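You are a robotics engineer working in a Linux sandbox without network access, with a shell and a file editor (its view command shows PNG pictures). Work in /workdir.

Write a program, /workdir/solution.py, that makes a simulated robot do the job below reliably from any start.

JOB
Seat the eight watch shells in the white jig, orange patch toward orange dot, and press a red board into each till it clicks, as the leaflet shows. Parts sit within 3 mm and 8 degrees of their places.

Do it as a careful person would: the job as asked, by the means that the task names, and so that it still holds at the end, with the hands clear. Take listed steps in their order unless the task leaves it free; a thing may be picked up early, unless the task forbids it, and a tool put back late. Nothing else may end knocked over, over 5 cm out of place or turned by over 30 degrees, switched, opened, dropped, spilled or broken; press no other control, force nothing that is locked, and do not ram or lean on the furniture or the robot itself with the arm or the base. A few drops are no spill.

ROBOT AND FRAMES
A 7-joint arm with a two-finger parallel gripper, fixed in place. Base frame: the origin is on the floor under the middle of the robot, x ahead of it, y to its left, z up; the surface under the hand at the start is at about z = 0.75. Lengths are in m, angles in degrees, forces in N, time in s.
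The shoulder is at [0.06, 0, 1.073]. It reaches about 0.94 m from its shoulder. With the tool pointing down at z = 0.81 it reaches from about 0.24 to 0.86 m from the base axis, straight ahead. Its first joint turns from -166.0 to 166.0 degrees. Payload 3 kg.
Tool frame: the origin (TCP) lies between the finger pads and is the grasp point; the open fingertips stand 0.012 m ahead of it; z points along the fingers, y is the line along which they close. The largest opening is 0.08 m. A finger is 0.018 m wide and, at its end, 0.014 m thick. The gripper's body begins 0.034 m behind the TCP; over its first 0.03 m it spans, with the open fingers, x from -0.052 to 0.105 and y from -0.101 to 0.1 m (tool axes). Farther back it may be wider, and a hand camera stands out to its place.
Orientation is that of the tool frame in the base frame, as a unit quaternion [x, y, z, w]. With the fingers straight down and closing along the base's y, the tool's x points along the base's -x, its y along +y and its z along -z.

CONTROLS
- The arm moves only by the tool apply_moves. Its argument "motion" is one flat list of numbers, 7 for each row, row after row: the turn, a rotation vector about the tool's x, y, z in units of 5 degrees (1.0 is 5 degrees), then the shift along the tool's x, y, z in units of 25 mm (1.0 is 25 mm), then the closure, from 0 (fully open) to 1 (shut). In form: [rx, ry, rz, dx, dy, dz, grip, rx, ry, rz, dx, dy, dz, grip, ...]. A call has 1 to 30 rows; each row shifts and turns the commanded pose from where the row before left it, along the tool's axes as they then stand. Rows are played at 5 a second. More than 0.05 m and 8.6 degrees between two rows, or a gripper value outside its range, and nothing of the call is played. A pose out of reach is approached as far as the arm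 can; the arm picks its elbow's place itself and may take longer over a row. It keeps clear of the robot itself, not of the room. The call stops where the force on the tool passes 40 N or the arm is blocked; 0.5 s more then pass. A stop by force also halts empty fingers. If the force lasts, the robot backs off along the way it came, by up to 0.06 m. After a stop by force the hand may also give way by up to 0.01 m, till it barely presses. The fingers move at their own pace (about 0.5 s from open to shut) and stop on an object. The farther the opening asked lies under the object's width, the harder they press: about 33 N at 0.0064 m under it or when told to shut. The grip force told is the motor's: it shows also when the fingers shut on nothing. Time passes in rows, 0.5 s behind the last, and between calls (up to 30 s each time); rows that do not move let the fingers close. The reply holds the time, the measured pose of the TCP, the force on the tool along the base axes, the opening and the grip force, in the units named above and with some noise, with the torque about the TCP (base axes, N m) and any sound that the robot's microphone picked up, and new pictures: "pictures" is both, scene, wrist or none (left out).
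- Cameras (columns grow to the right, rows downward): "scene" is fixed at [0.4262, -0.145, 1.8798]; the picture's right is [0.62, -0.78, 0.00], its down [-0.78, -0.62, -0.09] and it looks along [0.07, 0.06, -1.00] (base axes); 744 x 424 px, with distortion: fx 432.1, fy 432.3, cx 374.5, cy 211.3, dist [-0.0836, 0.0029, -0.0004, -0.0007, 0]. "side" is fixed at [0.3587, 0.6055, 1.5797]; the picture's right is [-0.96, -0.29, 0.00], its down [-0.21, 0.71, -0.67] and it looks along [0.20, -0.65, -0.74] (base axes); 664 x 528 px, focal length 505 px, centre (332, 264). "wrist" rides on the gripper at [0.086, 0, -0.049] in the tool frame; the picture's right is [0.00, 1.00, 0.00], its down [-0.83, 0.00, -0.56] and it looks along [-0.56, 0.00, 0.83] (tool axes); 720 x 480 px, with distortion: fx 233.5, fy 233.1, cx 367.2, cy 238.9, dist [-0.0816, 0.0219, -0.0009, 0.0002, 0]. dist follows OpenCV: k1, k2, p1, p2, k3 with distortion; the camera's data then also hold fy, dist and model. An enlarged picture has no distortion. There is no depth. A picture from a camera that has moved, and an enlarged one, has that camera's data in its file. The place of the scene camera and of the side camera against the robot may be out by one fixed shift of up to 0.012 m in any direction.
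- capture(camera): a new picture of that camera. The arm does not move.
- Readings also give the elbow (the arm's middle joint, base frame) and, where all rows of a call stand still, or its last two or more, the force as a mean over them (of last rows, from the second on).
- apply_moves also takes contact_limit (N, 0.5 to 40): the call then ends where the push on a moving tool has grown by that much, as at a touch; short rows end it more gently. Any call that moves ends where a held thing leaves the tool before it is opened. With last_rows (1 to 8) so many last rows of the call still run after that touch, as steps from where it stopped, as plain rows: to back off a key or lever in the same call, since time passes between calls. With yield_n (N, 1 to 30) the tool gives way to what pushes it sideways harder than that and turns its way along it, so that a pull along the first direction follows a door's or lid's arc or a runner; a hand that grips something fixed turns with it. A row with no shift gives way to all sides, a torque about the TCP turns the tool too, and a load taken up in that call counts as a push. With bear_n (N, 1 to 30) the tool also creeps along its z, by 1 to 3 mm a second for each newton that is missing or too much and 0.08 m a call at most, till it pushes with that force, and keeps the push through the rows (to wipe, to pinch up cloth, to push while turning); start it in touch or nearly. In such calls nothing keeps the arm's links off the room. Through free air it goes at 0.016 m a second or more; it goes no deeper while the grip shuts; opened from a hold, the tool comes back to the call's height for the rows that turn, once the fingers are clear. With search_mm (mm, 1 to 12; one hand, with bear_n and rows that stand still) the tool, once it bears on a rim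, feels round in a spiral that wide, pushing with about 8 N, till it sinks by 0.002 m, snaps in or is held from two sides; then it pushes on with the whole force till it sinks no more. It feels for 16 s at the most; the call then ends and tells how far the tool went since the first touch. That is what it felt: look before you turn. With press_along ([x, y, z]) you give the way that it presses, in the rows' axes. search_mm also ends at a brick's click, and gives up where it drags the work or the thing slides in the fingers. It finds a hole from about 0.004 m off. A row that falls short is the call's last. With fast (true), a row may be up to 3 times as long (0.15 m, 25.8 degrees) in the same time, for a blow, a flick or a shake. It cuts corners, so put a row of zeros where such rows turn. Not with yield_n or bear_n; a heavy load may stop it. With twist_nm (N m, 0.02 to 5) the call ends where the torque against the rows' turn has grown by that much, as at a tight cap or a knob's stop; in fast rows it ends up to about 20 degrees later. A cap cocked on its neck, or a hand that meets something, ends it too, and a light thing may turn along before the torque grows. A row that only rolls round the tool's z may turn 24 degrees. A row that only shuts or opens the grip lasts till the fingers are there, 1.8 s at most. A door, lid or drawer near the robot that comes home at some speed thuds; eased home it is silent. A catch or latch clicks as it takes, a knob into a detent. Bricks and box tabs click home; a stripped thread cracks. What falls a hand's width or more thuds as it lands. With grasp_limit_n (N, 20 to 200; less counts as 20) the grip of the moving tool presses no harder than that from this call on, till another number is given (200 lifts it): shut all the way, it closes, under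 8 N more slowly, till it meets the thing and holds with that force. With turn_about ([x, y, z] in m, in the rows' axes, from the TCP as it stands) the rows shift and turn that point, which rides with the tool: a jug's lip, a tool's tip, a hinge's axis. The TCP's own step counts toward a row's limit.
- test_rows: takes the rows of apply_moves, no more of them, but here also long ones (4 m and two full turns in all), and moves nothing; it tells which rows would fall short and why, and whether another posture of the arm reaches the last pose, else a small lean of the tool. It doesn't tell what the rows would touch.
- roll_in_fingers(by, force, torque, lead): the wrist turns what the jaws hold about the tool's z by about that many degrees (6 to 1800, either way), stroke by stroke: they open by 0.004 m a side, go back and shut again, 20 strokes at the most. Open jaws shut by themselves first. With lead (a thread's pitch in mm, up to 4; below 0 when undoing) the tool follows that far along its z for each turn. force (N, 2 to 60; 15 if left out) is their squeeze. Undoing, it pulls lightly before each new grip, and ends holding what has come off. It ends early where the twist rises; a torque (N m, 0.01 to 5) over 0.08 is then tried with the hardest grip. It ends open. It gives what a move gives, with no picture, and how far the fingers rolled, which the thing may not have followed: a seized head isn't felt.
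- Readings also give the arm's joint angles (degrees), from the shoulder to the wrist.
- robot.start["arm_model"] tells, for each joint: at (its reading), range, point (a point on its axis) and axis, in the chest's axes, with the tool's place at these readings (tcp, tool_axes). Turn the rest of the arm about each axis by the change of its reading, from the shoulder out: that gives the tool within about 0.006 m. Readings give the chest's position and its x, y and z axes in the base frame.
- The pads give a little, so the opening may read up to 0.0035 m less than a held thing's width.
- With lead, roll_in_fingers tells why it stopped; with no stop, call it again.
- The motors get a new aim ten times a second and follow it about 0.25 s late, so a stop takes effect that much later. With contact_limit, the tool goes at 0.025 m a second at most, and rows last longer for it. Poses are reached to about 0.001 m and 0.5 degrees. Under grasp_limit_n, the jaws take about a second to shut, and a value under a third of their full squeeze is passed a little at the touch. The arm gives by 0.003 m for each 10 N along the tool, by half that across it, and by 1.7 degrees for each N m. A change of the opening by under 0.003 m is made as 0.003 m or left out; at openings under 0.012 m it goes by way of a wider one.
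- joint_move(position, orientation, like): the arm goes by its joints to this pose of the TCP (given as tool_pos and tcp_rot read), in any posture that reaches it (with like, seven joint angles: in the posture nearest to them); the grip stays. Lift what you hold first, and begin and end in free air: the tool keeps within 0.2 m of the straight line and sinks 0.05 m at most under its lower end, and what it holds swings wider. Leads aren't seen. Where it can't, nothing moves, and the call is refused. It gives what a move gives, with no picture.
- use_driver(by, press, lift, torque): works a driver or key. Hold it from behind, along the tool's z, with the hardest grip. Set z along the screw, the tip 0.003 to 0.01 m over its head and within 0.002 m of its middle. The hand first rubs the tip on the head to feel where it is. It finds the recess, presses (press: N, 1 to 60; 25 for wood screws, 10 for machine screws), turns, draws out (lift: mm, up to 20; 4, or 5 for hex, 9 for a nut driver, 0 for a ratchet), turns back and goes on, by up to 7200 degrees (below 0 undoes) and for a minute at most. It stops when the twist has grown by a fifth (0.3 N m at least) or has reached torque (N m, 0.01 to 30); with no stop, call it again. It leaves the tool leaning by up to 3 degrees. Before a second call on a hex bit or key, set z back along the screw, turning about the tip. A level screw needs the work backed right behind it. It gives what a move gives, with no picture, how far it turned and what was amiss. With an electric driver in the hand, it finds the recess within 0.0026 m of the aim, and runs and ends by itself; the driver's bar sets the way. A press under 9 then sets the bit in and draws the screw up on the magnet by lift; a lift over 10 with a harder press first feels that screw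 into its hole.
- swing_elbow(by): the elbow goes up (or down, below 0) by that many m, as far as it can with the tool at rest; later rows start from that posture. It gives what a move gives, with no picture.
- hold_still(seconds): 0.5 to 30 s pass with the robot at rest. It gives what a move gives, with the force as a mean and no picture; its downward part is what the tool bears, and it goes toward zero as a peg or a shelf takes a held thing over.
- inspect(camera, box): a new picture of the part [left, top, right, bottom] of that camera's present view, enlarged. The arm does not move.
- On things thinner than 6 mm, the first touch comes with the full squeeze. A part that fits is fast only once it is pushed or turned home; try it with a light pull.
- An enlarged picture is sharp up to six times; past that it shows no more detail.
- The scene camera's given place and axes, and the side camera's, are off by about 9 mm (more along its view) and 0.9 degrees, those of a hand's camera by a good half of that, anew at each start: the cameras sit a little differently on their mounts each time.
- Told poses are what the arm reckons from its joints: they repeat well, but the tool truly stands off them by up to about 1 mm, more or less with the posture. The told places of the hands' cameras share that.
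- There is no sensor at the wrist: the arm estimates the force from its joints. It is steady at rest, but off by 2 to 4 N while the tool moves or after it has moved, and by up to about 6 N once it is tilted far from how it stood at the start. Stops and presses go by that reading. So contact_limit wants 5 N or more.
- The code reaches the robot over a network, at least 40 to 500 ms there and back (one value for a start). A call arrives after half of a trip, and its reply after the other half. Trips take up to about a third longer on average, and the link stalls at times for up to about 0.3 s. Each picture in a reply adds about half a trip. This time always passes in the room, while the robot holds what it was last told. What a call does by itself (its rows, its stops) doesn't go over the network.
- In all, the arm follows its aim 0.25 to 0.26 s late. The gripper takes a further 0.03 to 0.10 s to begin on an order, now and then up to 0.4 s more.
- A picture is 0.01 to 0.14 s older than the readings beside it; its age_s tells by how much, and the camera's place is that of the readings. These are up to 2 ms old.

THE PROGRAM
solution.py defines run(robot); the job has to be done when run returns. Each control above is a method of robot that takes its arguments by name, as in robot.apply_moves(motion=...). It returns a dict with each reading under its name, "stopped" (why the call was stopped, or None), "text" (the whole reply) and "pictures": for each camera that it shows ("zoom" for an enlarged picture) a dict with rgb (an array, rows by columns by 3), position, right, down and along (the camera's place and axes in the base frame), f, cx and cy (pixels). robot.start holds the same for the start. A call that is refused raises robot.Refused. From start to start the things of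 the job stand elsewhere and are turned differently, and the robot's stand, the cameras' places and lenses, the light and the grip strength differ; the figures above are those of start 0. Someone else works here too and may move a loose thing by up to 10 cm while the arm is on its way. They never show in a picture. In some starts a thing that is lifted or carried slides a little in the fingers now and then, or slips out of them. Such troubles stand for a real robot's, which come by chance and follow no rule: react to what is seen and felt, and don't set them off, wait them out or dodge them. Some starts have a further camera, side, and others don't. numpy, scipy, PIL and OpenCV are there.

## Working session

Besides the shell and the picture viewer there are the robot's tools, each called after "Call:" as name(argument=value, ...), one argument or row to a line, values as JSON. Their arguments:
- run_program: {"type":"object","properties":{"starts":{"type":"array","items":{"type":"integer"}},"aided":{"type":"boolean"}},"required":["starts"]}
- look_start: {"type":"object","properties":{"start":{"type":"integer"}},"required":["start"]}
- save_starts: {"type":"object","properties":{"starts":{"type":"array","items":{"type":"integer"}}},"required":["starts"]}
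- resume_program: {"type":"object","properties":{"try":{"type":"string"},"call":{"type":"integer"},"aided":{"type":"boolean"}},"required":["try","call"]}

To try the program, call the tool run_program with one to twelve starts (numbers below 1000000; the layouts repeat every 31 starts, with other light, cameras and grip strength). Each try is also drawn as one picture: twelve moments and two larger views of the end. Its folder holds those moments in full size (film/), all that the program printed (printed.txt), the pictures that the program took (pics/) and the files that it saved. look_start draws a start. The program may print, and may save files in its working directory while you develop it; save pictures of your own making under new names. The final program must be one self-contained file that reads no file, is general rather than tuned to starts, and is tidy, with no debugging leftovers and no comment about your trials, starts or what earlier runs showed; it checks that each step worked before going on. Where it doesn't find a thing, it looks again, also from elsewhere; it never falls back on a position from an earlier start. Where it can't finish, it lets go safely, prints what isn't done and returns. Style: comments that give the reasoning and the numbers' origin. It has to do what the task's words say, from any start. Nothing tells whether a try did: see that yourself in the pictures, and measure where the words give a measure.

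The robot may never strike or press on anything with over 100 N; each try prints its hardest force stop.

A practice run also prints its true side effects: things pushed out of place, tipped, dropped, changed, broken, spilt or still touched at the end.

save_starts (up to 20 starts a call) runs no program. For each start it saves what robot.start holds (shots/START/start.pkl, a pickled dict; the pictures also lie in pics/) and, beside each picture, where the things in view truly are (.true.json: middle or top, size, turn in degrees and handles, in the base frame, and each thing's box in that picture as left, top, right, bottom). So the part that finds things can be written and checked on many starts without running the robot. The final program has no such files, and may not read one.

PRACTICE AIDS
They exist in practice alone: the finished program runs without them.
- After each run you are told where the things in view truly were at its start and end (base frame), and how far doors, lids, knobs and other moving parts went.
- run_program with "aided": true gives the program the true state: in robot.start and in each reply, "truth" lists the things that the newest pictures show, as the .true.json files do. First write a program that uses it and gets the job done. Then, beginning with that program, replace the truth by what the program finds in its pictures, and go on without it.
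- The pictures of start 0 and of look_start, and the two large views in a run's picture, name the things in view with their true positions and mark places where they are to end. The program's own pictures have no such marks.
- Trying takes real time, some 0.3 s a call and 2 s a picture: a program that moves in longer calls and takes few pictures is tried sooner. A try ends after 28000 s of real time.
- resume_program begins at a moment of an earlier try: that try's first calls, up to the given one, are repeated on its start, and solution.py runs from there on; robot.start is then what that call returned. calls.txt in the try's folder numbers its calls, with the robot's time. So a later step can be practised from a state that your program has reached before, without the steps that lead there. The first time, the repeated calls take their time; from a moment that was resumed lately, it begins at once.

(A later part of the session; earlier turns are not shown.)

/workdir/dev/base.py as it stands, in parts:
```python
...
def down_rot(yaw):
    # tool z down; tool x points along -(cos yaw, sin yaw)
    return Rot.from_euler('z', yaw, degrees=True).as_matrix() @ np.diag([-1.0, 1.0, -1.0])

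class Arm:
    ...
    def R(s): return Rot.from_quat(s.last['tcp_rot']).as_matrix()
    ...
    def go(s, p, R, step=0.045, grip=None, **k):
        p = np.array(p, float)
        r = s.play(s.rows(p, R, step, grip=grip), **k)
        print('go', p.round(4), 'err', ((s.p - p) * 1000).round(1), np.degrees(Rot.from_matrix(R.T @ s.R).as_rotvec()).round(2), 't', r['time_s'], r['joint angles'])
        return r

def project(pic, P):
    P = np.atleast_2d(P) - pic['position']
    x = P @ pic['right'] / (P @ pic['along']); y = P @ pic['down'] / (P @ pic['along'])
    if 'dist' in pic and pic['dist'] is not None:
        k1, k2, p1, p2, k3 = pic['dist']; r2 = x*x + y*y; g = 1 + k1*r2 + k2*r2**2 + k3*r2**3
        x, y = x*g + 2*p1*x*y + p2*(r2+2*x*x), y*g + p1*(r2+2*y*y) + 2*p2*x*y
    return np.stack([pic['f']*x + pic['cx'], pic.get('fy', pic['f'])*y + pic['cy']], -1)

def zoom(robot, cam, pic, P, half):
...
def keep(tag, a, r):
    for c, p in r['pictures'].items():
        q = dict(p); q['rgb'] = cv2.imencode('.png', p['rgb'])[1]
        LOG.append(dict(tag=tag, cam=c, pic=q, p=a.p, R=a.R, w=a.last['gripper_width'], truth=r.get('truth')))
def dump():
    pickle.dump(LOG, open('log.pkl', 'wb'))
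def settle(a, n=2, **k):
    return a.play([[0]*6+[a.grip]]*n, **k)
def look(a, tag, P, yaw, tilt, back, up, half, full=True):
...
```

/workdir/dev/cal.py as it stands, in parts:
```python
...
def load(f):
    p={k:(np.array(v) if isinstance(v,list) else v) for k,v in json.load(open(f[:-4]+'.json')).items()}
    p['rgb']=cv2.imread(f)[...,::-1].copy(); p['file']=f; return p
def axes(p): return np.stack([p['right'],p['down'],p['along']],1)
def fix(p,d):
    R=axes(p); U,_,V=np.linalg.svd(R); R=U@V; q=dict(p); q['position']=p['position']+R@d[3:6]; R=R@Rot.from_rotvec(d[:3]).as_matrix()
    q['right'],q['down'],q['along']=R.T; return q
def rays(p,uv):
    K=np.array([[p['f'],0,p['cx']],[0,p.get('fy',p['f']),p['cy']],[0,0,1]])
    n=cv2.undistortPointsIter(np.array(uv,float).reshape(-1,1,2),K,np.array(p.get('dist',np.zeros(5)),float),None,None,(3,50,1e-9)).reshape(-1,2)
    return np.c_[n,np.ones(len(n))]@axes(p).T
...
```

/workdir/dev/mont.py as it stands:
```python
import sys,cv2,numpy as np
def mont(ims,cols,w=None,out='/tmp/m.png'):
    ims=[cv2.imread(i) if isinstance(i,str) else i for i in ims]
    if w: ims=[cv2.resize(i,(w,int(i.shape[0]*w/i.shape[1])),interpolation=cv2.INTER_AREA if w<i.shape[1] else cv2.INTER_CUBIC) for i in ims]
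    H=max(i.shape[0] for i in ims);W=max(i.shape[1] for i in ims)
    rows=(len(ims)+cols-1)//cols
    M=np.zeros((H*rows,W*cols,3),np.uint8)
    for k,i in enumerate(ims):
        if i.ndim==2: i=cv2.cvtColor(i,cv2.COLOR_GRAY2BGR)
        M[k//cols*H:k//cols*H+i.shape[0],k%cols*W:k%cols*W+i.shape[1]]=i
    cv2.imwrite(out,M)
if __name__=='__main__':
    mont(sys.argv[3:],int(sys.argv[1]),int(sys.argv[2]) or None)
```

```bash
cd /workdir; cat >> dev/cal.py <<'EOF'
def tri(*a):
    A=np.zeros((3,3));b=np.zeros(3);L=[]
    for p,uv in a:
        r=rays(p,[uv])[0];r/=np.linalg.norm(r);M=np.eye(3)-np.outer(r,r);A+=M;b+=M@p['position'];L.append((M,p['position']))
    X=np.linalg.solve(A,b); return X,max(np.linalg.norm(M@(X-c)) for M,c in L)
def ortho(p,O,R,xr,yr,res,grid=5):
    # mm ranges; x right, y up
    xs=np.arange(xr[0],xr[1],res);ys=np.arange(yr[1],yr[0],-res)
    X,Y=np.meshgrid(xs,ys);P=O+(X.reshape(-1,1)*R[:,0]+Y.reshape(-1,1)*R[:,1])/1000
    uv=project(p,P).reshape(*X.shape,2).astype(np.float32)
    im=cv2.remap(p['rgb'][...,::-1],uv[...,0],uv[...,1],cv2.INTER_CUBIC).copy()
    if grid:
        o=im.copy()
        for x in range(int(np.ceil(xr[0]/grid))*grid,int(xr[1]),grid):
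            u=int(round((x-xr[0])/res));cv2.line(o,(u,0),(u,9999),(0,255,0),1);cv2.putText(im,str(x),(u+2,12),0,.4,(0,255,255),1);cv2.putText(o,str(x),(u+2,12),0,.4,(0,255,255),1)
        for y in range(int(np.ceil(yr[0]/grid))*grid,int(yr[1]),grid):
            v=int(round((yr[1]-y)/res));cv2.line(o,(0,v),(9999,v),(0,255,0),1);cv2.putText(im,str(y),(2,v-2),0,.4,(0,255,255),1);cv2.putText(o,str(y),(2,v-2),0,.4,(0,255,255),1)
        im=cv2.addWeighted(im,.7,o,.3,0)
    return im
def rz(a): return Rot.from_euler('z',a,degrees=True).as_matrix()
EOF
cat > /tmp/t.py <<'EOF'
import sys; sys.path.insert(0,'/workdir/dev')
from cal import *; from mont import mont
x=np.load('/tmp/cal1.npy')
z=[fix(load(f),x) for f in sorted(glob.glob('runs/004_start1/pics/*zoom.png'))]
b=z[13:]
for n,a in dict(
 ringA=[(0,(293,110)),(2,(549,691-482)),(4,(267,1058-964)),(3,(1171-720,625-482))],
 ringB=[(0,(504,271)),(4,(563,1203-964)),(3,(1182-720,808-482))],
 gold1=[(0,(351,138)),(2,(495,749-482)),(4,(353,1100-964)),(3,(1190-720,686-482))],
 gold4=[(0,(377,234)),(2,(374,757-482)),(4,(390,1186-964)),(3,(1126-720,739-482))],
 motor=[(0,(226,285)),(2,(344,646-482)),(4,(185,1256-964)),(3,(978-720,700-482))],
 c1=[(0,(269,95)),(2,(577,670-482)),(4,(230,1040-964))],
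 c2=[(0,(335,344)),(2,(239,688-482)),(4,(329,1263-964))],
 c3=[(0,(530,293)),(2,(267,851-482)),(4,(599,1220-964))],
 silver=[(0,(464,273)),(2,(306,818-482)),(4,(509,1220-964))],
 conn=[(0,(369,95)),(2,(546,771-482)),(4,(378,1060-964))],
 conn2=[(0,(322,201)),(2,(428,716-482)),(4,(311,1155-964))],
 chip=[(0,(412,175)),(2,(435,784-482)),(4,(439,1129-964))],
 ).items():
    X,e=tri(*[(b[i],uv) for i,uv in a]); print(n,X.round(5),(rz(15).T@(X-[0.472,-0.222,0.75])*1000).round(2),round(e*1000,2))
O=np.array([0.472,-0.222,0.7512])
mont([ortho(b[0],O,rz(15),(-26,26),(-23,23),0.06),ortho(z[8],np.array([0.57526,0.04685,0.766]),rz(-90),(-6,60),(-29,29),0.076)],2)
EOF
python3 /tmp/t.py
```

```text
ringA [ 0.453   -0.23037  0.75112] [-20.52  -3.16   1.12] 0.21
ringB [ 0.47228 -0.204    0.75111] [ 4.93 17.31  1.11] 0.19
gold1 [ 0.45645 -0.22306  0.75274] [-15.29   3.     2.74] 0.27
gold4 [ 0.46775 -0.21994  0.75272] [-3.57  3.09  2.72] 0.29
motor [ 0.47394 -0.23816  0.75536] [ -2.31 -16.11   5.36] 0.36
c1 [ 0.45112 -0.23338  0.75081] [-23.11  -5.59   0.81] 0.28
c2 [ 0.4815  -0.22531  0.75093] [ 8.32 -5.66  0.93] 0.15
c3 [ 0.47495 -0.20065  0.75097] [ 8.38 19.86  0.97] 0.21
silver [ 0.47247 -0.20917  0.75272] [ 3.77 12.28  2.72] 0.28
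conn [ 0.45129 -0.22102  0.75284] [-19.75   6.3    2.84] 0.37
conn2 [ 0.46386 -0.22675  0.75262] [-9.09 -2.48  2.62] 0.22
chip [ 0.4608  -0.21573  0.75203] [-9.2   8.96  2.03] 0.25
```

View /tmp/m.png

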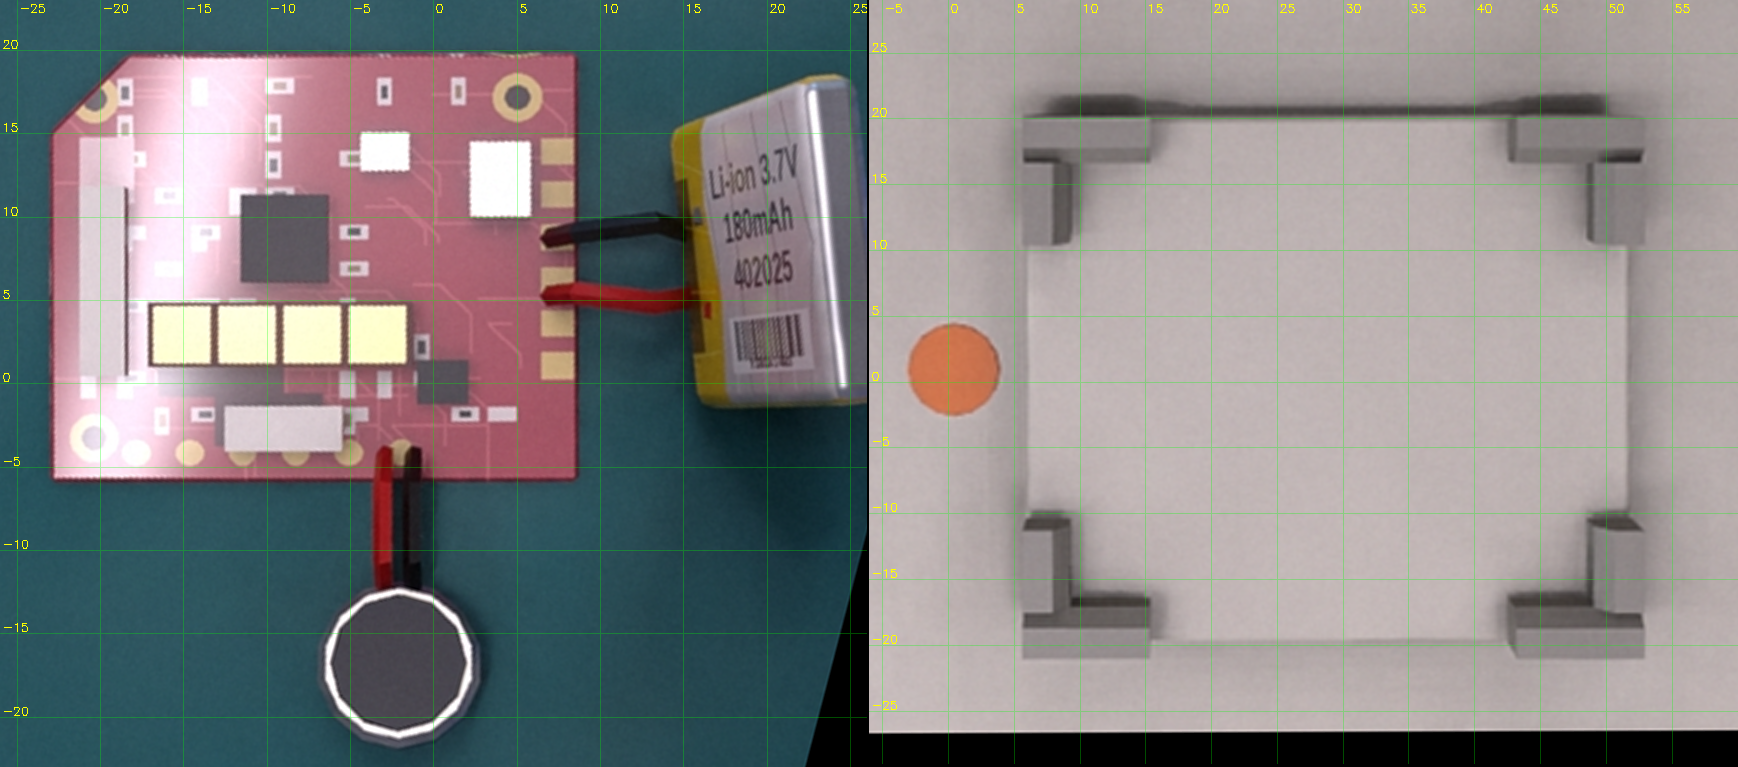

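```bash
cd /workdir; cat dev/base.py > solution.py; cat >> solution.py <<'EOF'
def rz(a): return Rot.from_euler('z',a,degrees=True).as_matrix()
def run(robot):
  try:
    a = Arm(robot)
    S = [0.512,0.415,0.759]
    for yaw, tilt, back, up in [(0,25,0,0.13),(70,25,0,0.13),(157,0,0.1,0.11),(67,0,0.1,0.11),(20,0,0.12,0.1),(-23,0,0.1,0.11)]:
        look(a, 'shell', S, yaw, tilt, back, up, 0.025)
    a.go([0.5,0.1,0.95], down_rot(0))
    for g in (0.7, 1):
        a.grip = g
        r = settle(a, 5, pictures='wrist'); keep('fing_full', a, r); print(r['text'])
        keep('fing', a, zoom(robot, 'wrist', r['pictures']['wrist'], a.p, 0.03))
    keep('fing', a, zoom(robot, 'side', robot.start['pictures']['side'], a.p+[0,0,0.05], 0.1))
    a.go([0.5,0.1,0.95], down_rot(90))
    keep('fing', a, zoom(robot, 'side', robot.start['pictures']['side'], a.p+[0,0,0.05], 0.1))
    a.go([0.72,0.05,0.93], Rot.from_euler('y', -20, degrees=True).as_matrix() @ down_rot(0), grip=0)
    r = settle(a, 3, pictures='wrist'); keep('leaf_full', a, r)
    for b in ([220,100,380,220],[300,200,460,320]):
        keep('leaf', a, robot.inspect(camera='wrist', box=b))
    print(robot.test_rows(motion=[0,0,0,-20,0,0,0]))
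    look(a, 'tilt', [0.506,-0.103,0.762], 20, 0, 0.08, 0.1, 0.035)
    look(a, 'tilt', [0.529,-0.344,0.765], -40, 0, 0.1, 0.1, 0.035)
    look(a, 'tilt', [0.636,-0.15,0.76], 0, 0, 0.1, 0.1, 0.035)
    look(a, 'tilt', [0.743,-0.387,0.76], 0, 0, 0.1, 0.1, 0.035)
    B = np.array([0.472,-0.222,0.75]) + rz(15) @ [0.0195,0.0075,0.022]
    R = down_rot(15+4)
    a.go(B+[0,0,0.05], R, grip=0.55); settle(a,3)
    r = a.go(B, R, contact_limit=8); print(r['text'])
    r = settle(a,2,pictures='wrist'); keep('grip', a, zoom(robot, 'wrist', r['pictures']['wrist'], a.p-[0.015,0,0.015], 0.03))
    a.grip = 1
    r = settle(a,3,grasp_limit_n=20,pictures='wrist'); print(r['text']); keep('grip', a, zoom(robot, 'wrist', r['pictures']['wrist'], a.p-[0.015,0,0.015], 0.03))
    a.go(B+[0,0,0.05], R)
    r = settle(a,3,pictures='wrist'); print(r['text']); keep('grip', a, zoom(robot, 'wrist', r['pictures']['wrist'], a.p-[0.015,0,0.015], 0.03))
    r = a.go(B, R, contact_limit=8); print(r['text'])
    a.grip=0.55; settle(a,2)
    a.go(B+[0,0,0.05], R)
  finally:
    dump()
EOF
```

```text
(no output)
```

Call:
run_program(
  starts=[1],
  aided=true,
)

```text
start 1: the program ran to its end; ended at 76 s after 56 calls; force stops 0; side effects: none; picture: runs/005_start1/film.png
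truly, at the start (base frame, m): bare watch shell middle [0.542, 0.483, 0.759], turned -106.0 degrees; bare watch shell middle [0.512, 0.415, 0.759], turned -113.0 degrees; bare watch shell middle [0.593, 0.46, 0.759], turned 56.0 degrees; bare watch shell middle [0.563, 0.392, 0.759], turned -116.0 degrees; bare watch shell middle [0.644, 0.438, 0.759], turned -125.0 degrees; bare watch shell middle [0.614, 0.37, 0.759], turned 70.0 degrees; bare watch shell middle [0.695, 0.415, 0.759], turned -115.0 degrees; bare watch shell middle [0.666, 0.347, 0.759], turned -104.0 degrees; red watch board middle [0.472, -0.222, 0.761], turned 15.0 degrees; red watch board middle [0.84, -0.28, 0.761], turned 73.0 degrees; red watch board middle [0.484, -0.009, 0.761], turned -16.0 degrees; red watch board middle [0.636, -0.15, 0.762], turned 78.0 degrees; red watch board middle [0.75, -0.065, 0.761], turned 47.0 degrees; red watch board middle [0.506, -0.103, 0.766], turned -162.0 degrees; red watch board middle [0.743, -0.387, 0.762], turned -15.0 degrees; red watch board middle [0.529, -0.344, 0.77], turned -132.0 degrees
truly, at the end (base frame, m): bare watch shell middle [0.542, 0.483, 0.759], turned -106.0 degrees; bare watch shell middle [0.512, 0.415, 0.759], turned -113.0 degrees; bare watch shell middle [0.593, 0.46, 0.759], turned 56.0 degrees; bare watch shell middle [0.563, 0.392, 0.759], turned -116.0 degrees; bare watch shell middle [0.644, 0.438, 0.759], turned -125.0 degrees; bare watch shell middle [0.614, 0.37, 0.759], turned 70.0 degrees; bare watch shell middle [0.695, 0.415, 0.759], turned -115.0 degrees; bare watch shell middle [0.666, 0.347, 0.759], turned -104.0 degrees; red watch board middle [0.472, -0.222, 0.761], turned 15.0 degrees; red watch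 board middle [0.84, -0.28, 0.761], turned 73.0 degrees; red watch board middle [0.484, -0.009, 0.761], turned -16.0 degrees; red watch board middle [0.636, -0.15, 0.762], turned 78.0 degrees; red watch board middle [0.75, -0.065, 0.761], turned 47.0 degrees; red watch board middle [0.506, -0.103, 0.766], turned -162.0 degrees; red watch board middle [0.743, -0.387, 0.762], turned -15.0 degrees; red watch board middle [0.529, -0.344, 0.77], turned -132.0 degrees
.3, 19.5, -70.7]
time_s: 63.4
tool_pos: [0.4883, -0.2097, 0.7724]
tcp_rot: [-0.164, 0.986, 0.0, 0.003]
ft_force: [0.5, 1.3, 0.4]
moment: [0.0, -0.07, -0.06]
gripper_width: 0.0359
gripper_force: 0.0
joint angles: [3.6, 27.7, -24.2, 138.1, 35.3, 19.5, -70.7]
elbow: [0.275, -0.0199, 1.3181]
joints allow a turn about the tool's z of: [210.0, -210.0]
chest position: [0.0, 0.0001, 1.0732]
chest axes: [[1.0, 0.0, 0.0], [0.0, 1.0, 0.0], [0.0, 0.0, 1.0]]
time_s: 66.9
tool_pos: [0.4886, -0.2095, 0.7727]
tcp_rot: [-0.163, 0.987, -0.002, 0.001]
ft_force: [-1.3, -0.4, -0.4]
mean force: [-0.62, -0.05, 0.1]
moment: [0.07, -0.14, 0.07]
gripper_width: 0.016
gripper_force: 19.7
joint angles: [4.1, 27.7, -24.6, 138.1, 34.9, 19.4, -70.0]
elbow: [0.275, -0.0189, 1.3179]
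joints allow a turn about the tool's z of: [210.0, -210.0]
chest position: [0.0, 0.0001, 1.0732]
chest axes: [[1.0, 0.0, 0.0], [0.0, 1.0, 0.0], [0.0, 0.0, 1.0]]
go [ 0.4889 -0.2097  0.822 ] err [ 0.5 -0.5 -0. ] [-0.15  0.21 -0.34] t 68.5 [10.0, 20.0, -32.5, 140.2, 25.5, 25.1, -63.7]
time_s: 69.8
tool_pos: [0.4896, -0.2103, 0.8218]
tcp_rot: [-0.168, 0.986, 0.0, -0.002]
ft_force: [-0.7, -0.1, -2.1]
mean force: [-0.73, -0.16, -2.12]
moment: [0.1, -0.13, -0.06]
gripper_width: 0.016
gripper_force: 18.9
joint angles: [10.0, 20.1, -32.4, 140.2, 25.6, 25.0, -63.7]
elbow: [0.239, -0.0129, 1.3462]
joints allow a turn about the tool's z of: [210.0, -210.0]
chest position: [0.0, 0.0001, 1.0732]
chest axes: [[1.0, 0.0, 0.0], [0.0, 1.0, 0.0], [0.0, 0.0, 1.0]]
STOP stopped in row 2: the force on the tool changed by as much as was asked; the commanded pose now lies on the row's line, as far along as the tool got
go [ 0.4889 -0.2097  0.772 ] err [-0.4  0.3  0.4] [-0.04  0.23  0.11] t 73.4 [3.5, 27.6, -24.1, 138.0, 33.9, 19.7, -69.4]
time_s: 73.4
tool_pos: [0.4885, -0.2094, 0.7724]
tcp_rot: [-0.164, 0.986, 0.0, -0.002]
ft_force: [-0.4, 0.0, 2.1]
moment: [0.11, -0.13, -0.01]
gripper_width: 0.016
gripper_force: 19.0
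joint angles: [3.5, 27.6, -24.1, 138.0, 33.9, 19.7, -69.4]
elbow: [0.2751, -0.0209, 1.3181]
joints allow a turn about the tool's z of: [210.0, -210.0]
chest position: [0.0, 0.0001, 1.0732]
chest axes: [[1.0, 0.0, 0.0], [0.0, 1.0, 0.0], [0.0, 0.0, 1.0]]
stopped in row 2: the force on the tool changed by as much as was asked; the commanded pose now lies on the row's line, as far along as the tool got
go [ 0.4889 -0.2097  0.822 ] err [-0.3 -0.1 -0.1] [-0.02 -0.58 -0.  ] t 75.8 [8.5, 19.5, -31.0, 140.7, 25.9, 24.1, -63.9]
```

```bash
cd /workdir/runs/005_start1; grep -n "fall\|STOP" printed.txt | cut -c1-900; cd pics; python3 - <<'EOF'
import sys,glob; sys.path.insert(0,'/workdir/dev')
from mont import *
z=sorted(glob.glob('*zoom.png'));print(len(z))
mont(z[0:6],3,600,out='/tmp/a.png')
mont([cv2.imread(f)[::-1,::-1] for f in z[6:8]]+z[8:10]+[cv2.imread(f)[::-1,::-1] for f in z[10:12]],2,out='/tmp/b.png')
mont([cv2.imread(f)[::-1,::-1] for f in z[12:16]+z[17:]],3,600,out='/tmp/c.png')
EOF
```

```text
42:{'stopped': None, 'text': 'would fall short: row 1 (row 1: the arm is stretched; short by 0.282 m and 0.0 degrees; no clear posture reaches the last pose from here)', 'would fall short': 'row 1 (row 1: the arm is stretched; short by 0.282 m and 0.0 degrees; no clear posture reaches the last pose from here)', 'truth': [{'name': 'bare watch shell', 'centre': [0.542, 0.483, 0.759], 'size': [0.039, 0.033, 0.009], 'yaw': -106.0, 'tilt': 0, 'foot_top_z': [0.754, 0.763]}, {'name': 'bare watch shell', 'centre': [0.512, 0.415, 0.759], 'size': [0.039, 0.033, 0.009], 'yaw': -113.0, 'tilt': 0, 'foot_top_z': [0.754, 0.763]}, {'name': 'bare watch shell', 'centre': [0.593, 0.46, 0.759], 'size': [0.039, 0.033, 0.009], 'yaw': 56.0, 'tilt': 0, 'foot_top_z': [0.754, 0.763]}, {'name': 'bare watch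 shell', 'centre': [0.563, 0.392, 0.759], 'size': [0.039, 0.033, 0.009], 'yaw': -116.0, 'tilt': 0, 'foot_top_z
92:STOP stopped in row 2: the force on the tool changed by as much as was asked; the commanded pose now lies on the row's line, as far along as the tool got
19
```

View /tmp/a.png

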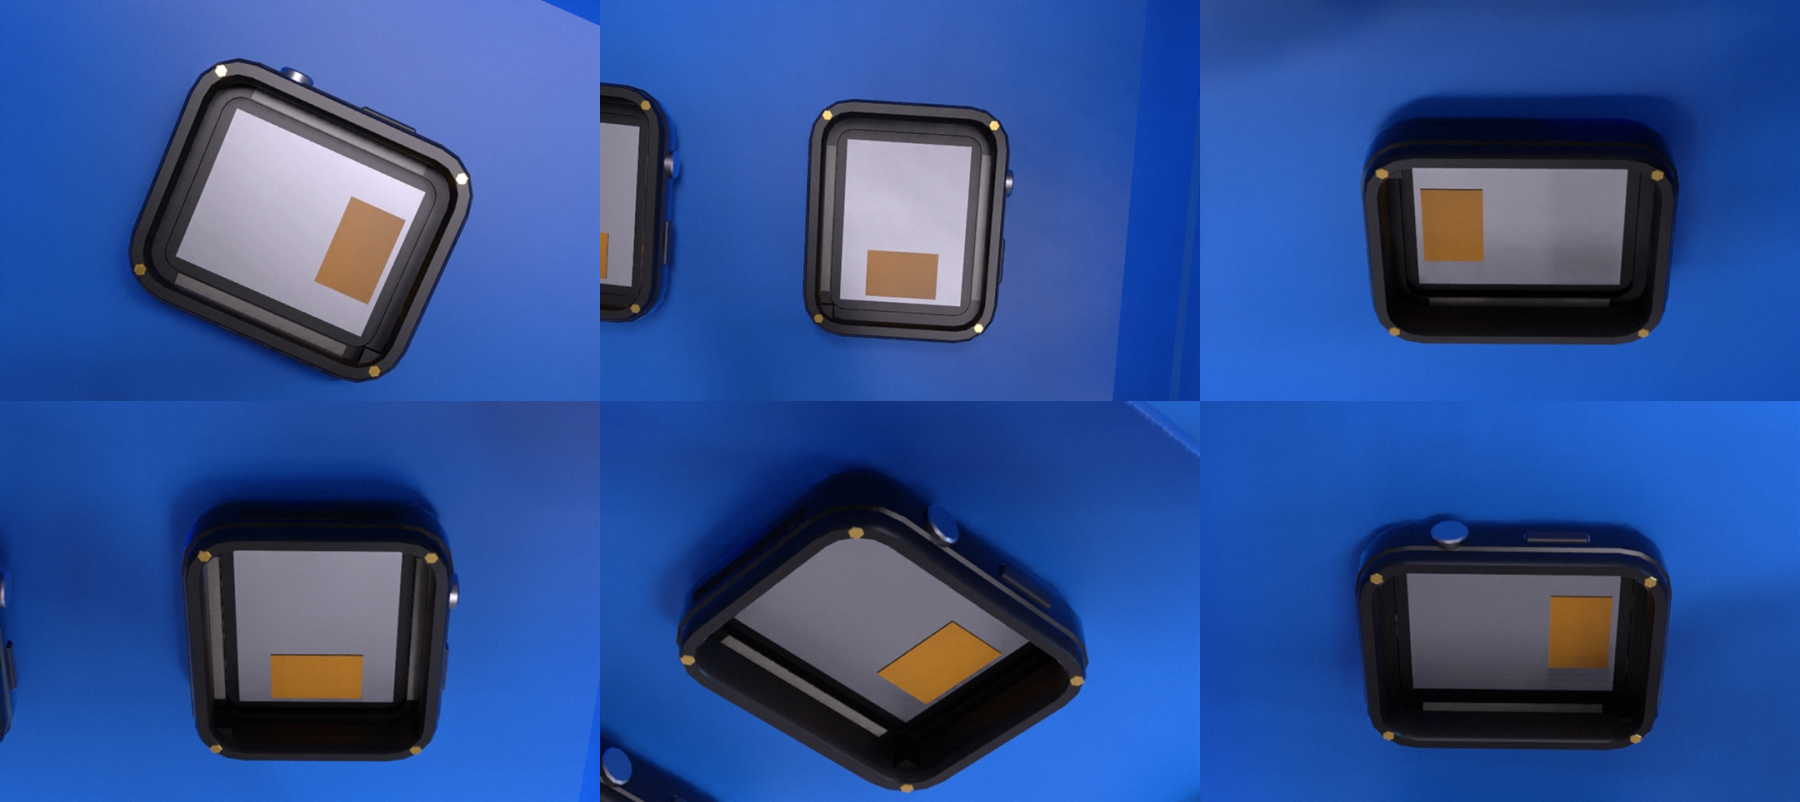

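View /tmp/b.png

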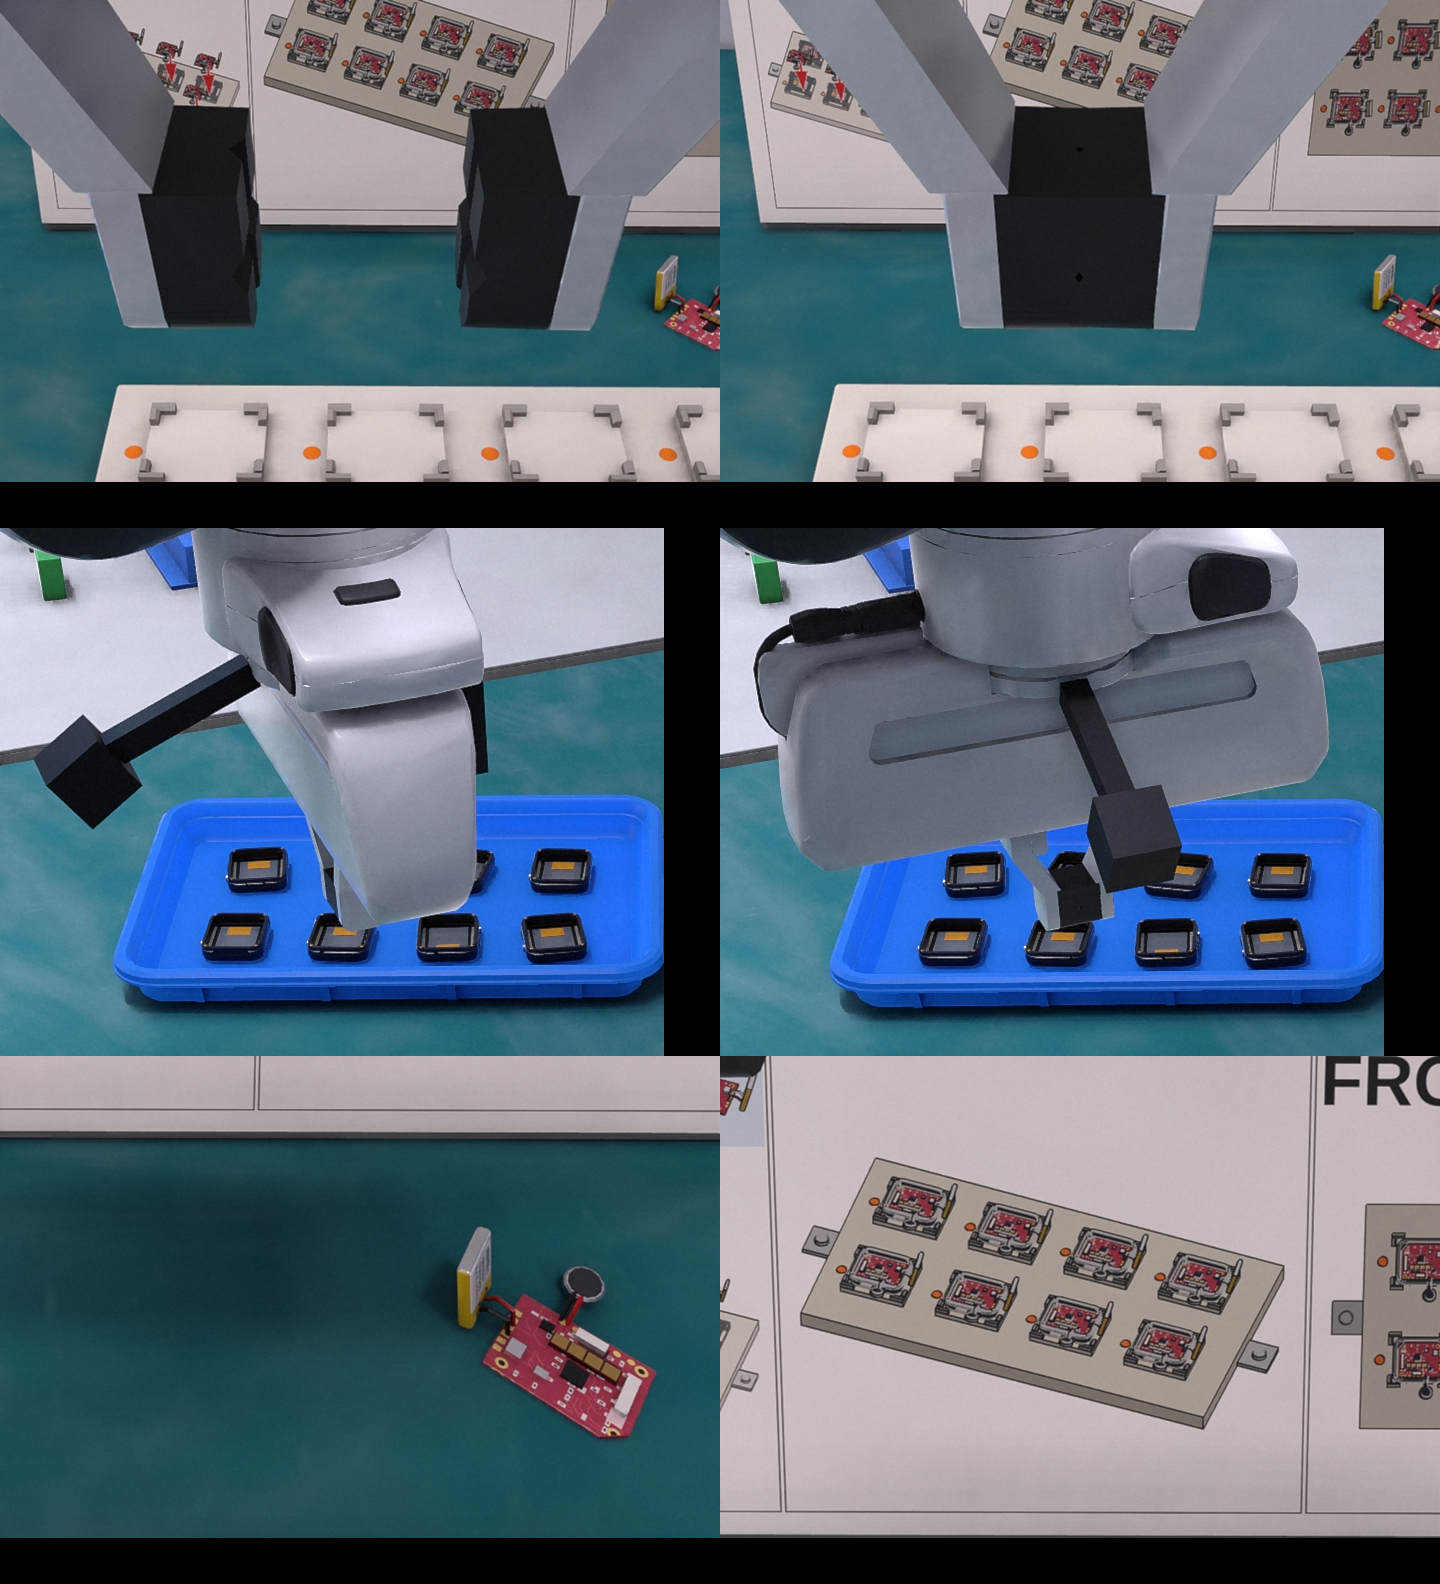

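View /tmp/c.png

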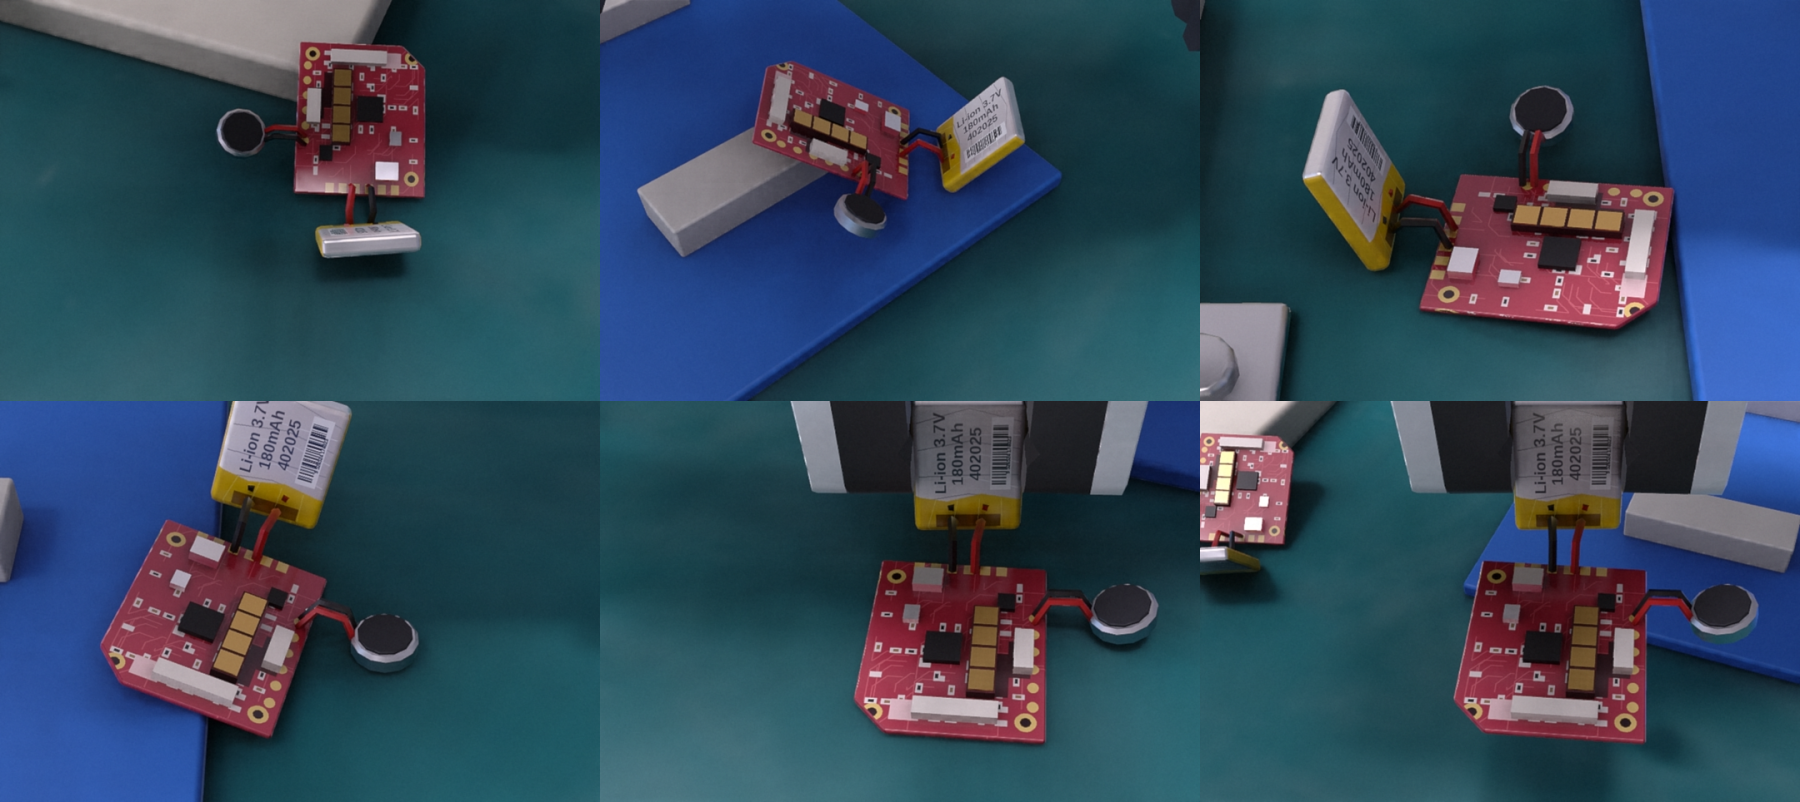

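```bash
cd /workdir; cat > /tmp/t.py <<'EOF'
import sys; sys.path.insert(0,'/workdir/dev')
from cal import *; from mont import mont
import pickle
x=np.load('/tmp/cal1.npy')
z=[fix(load(f),x) for f in sorted(glob.glob('runs/005_start1/pics/*zoom.png'))]
def m(i,u,v): return (z[i],((u-600*(i%3))*1.2,(v-401*(i//3))*1.2))
O=np.array([0.512,0.415,0.754])
for n,a in dict(
 s1=[(0,221,71),(1,994,125),(2,1394,331),(3,431,558),(4,856,533),(5,1377,579)][:2]+[(3,431,558),(4,856,533),(5,1377,579)],
 s2=[(0,462,178),(1,978,328),(3,416,750),(4,1077,681),(5,1650,582)],
 s3=[(0,374,371),(1,819,318),(3,216,748),(4,907,788),(5,1636,739)],
 s4=[(0,139,269),(1,827,115),(3,205,556),(4,688,660),(5,1388,735)],
 p1=[(0,352,197),(3,363,655),(4,954,622),(5,1551,597)],
 p2=[(0,405,219),(3,363,698),(4,1001,653),(5,1613,598)],
 p3=[(0,369,304),(3,271,698),(4,927,704),(5,1609,668)],
 p4=[(0,315,281),(3,271,655),(4,878,673),(5,1549,667)],
 g3=[(0,362,337),(3,239,701),(4,906,722),(5,1616,691)],
 g4=[(0,176,257),(1,847,139),(5,1412,688)],
 g2=[(0,425,189),(1,960,306),(3,392,702)],
 l1=[(0,346,358),(4,876,732),(5,1603,712)],
 l1in=[(0,350,346),(4,885,724),(5,1603,704)],
 l2=[(0,174,284),(5,1422,711),(3,200,556)][:2],
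 ).items():
    X,e=tri(*[m(*q) for q in a]); print(n,(rz(-113).T@(X-O)*1000).round(2),round(e*1000,2))
L=pickle.load(open('runs/005_start1/log.pkl','rb'))
f=[l for l in L if l['tag']=='fing'][1]; p=z[7]
def tool(u,v,xx=0.009):
    r=f['R'].T@rays(p,[(719-(u-720),481-v)])[0]; c=f['R'].T@(p['position']-f['p']); return ((c+r*(xx-c[0])/r[0])*1000).round(1)
print(f['R'].T@(load(p['file'])['position']-f['p']), f['R'].T@axes(load(p['file'])))
for uv in [(961,326),(1196,329),(1004,326),(1154,328),(943,194),(1217,196),(1079,277),(929,190),(1234,192)]: print(uv,tool(*uv))
print(tool(1015,107,-0.009),tool(1144,109,-0.009))
b=[fix(load(f),x) for f in sorted(glob.glob('runs/004_start1/pics/*zoom.png'))]
Ob=np.array([0.472,-0.222,0.75])+rz(15)@[-0.0073,0.0071,0]
Rs=rz(15)@np.array([[1,0,0],[0,0,1],[0,-1,0]]).T
On=np.array([0.57526,0.04685-0.029,0.762]); Rn=rz(-90)@np.array([[1,0,0],[0,0,1],[0,-1,0]]).T
mont([ortho(z[0],O+[0,0,0.009],rz(-113),(-23,23),(-20,20),0.06),ortho(b[15],Ob+rz(15)@[0,-0.008,0],Rs,(-5,41),(-10,30),0.06),ortho(b[9],On+[-0.0198,0,0],Rn,(-30,30),(-5,15),0.08)],2)
EOF
python3 /tmp/t.py
```

```text
s1 [ 16.18 -13.12   9.29] 0.26
s2 [-16.19 -12.97   9.33] 0.16
s3 [-16.02  13.42   9.3 ] 0.21
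s4 [16.39 13.23  9.28] 0.22
p1 [-4.73 -5.78  3.5 ] 0.25
p2 [-12.31  -5.88   3.66] 0.26
p3 [-12.47   6.28   3.56] 0.12
p4 [-4.64  6.22  3.52] 0.16
g3 [-13.48  10.73   3.15] 0.15
g4 [13.51 10.55  3.07] 0.26
g2 [-13.24 -10.18   3.37] 0.14
l1 [-12.2   14.32   3.43] 0.4
l1in [-12.07  12.65   3.42] 0.39
l2 [12.37 14.03  3.88] 0.15
[ 0.08419863  0.0003     -0.0492317 ] [[-0.0005     -0.82577355 -0.56405267]
 [ 1.         -0.0004     -0.0003    ]
 [-0.000001   -0.56405267  0.82577355]]
(961, 326) [ 9.  13.   8.8]
(1196, 329) [  9.  -13.2   9.1]
(1004, 326) [9.  8.2 8.8]
(1154, 328) [ 9.  -8.5  9. ]
(943, 194) [ 9.  13.1 -6.3]
(1217, 196) [  9.  -13.2  -6.2]
(1079, 277) [ 9.  -0.1  2.6]
(929, 190) [ 9.  14.4 -6.7]
(1234, 192) [  9.  -14.8  -6.6]
[-9.   6.9 -5.9] [-9.  -7.1 -5.7]
```

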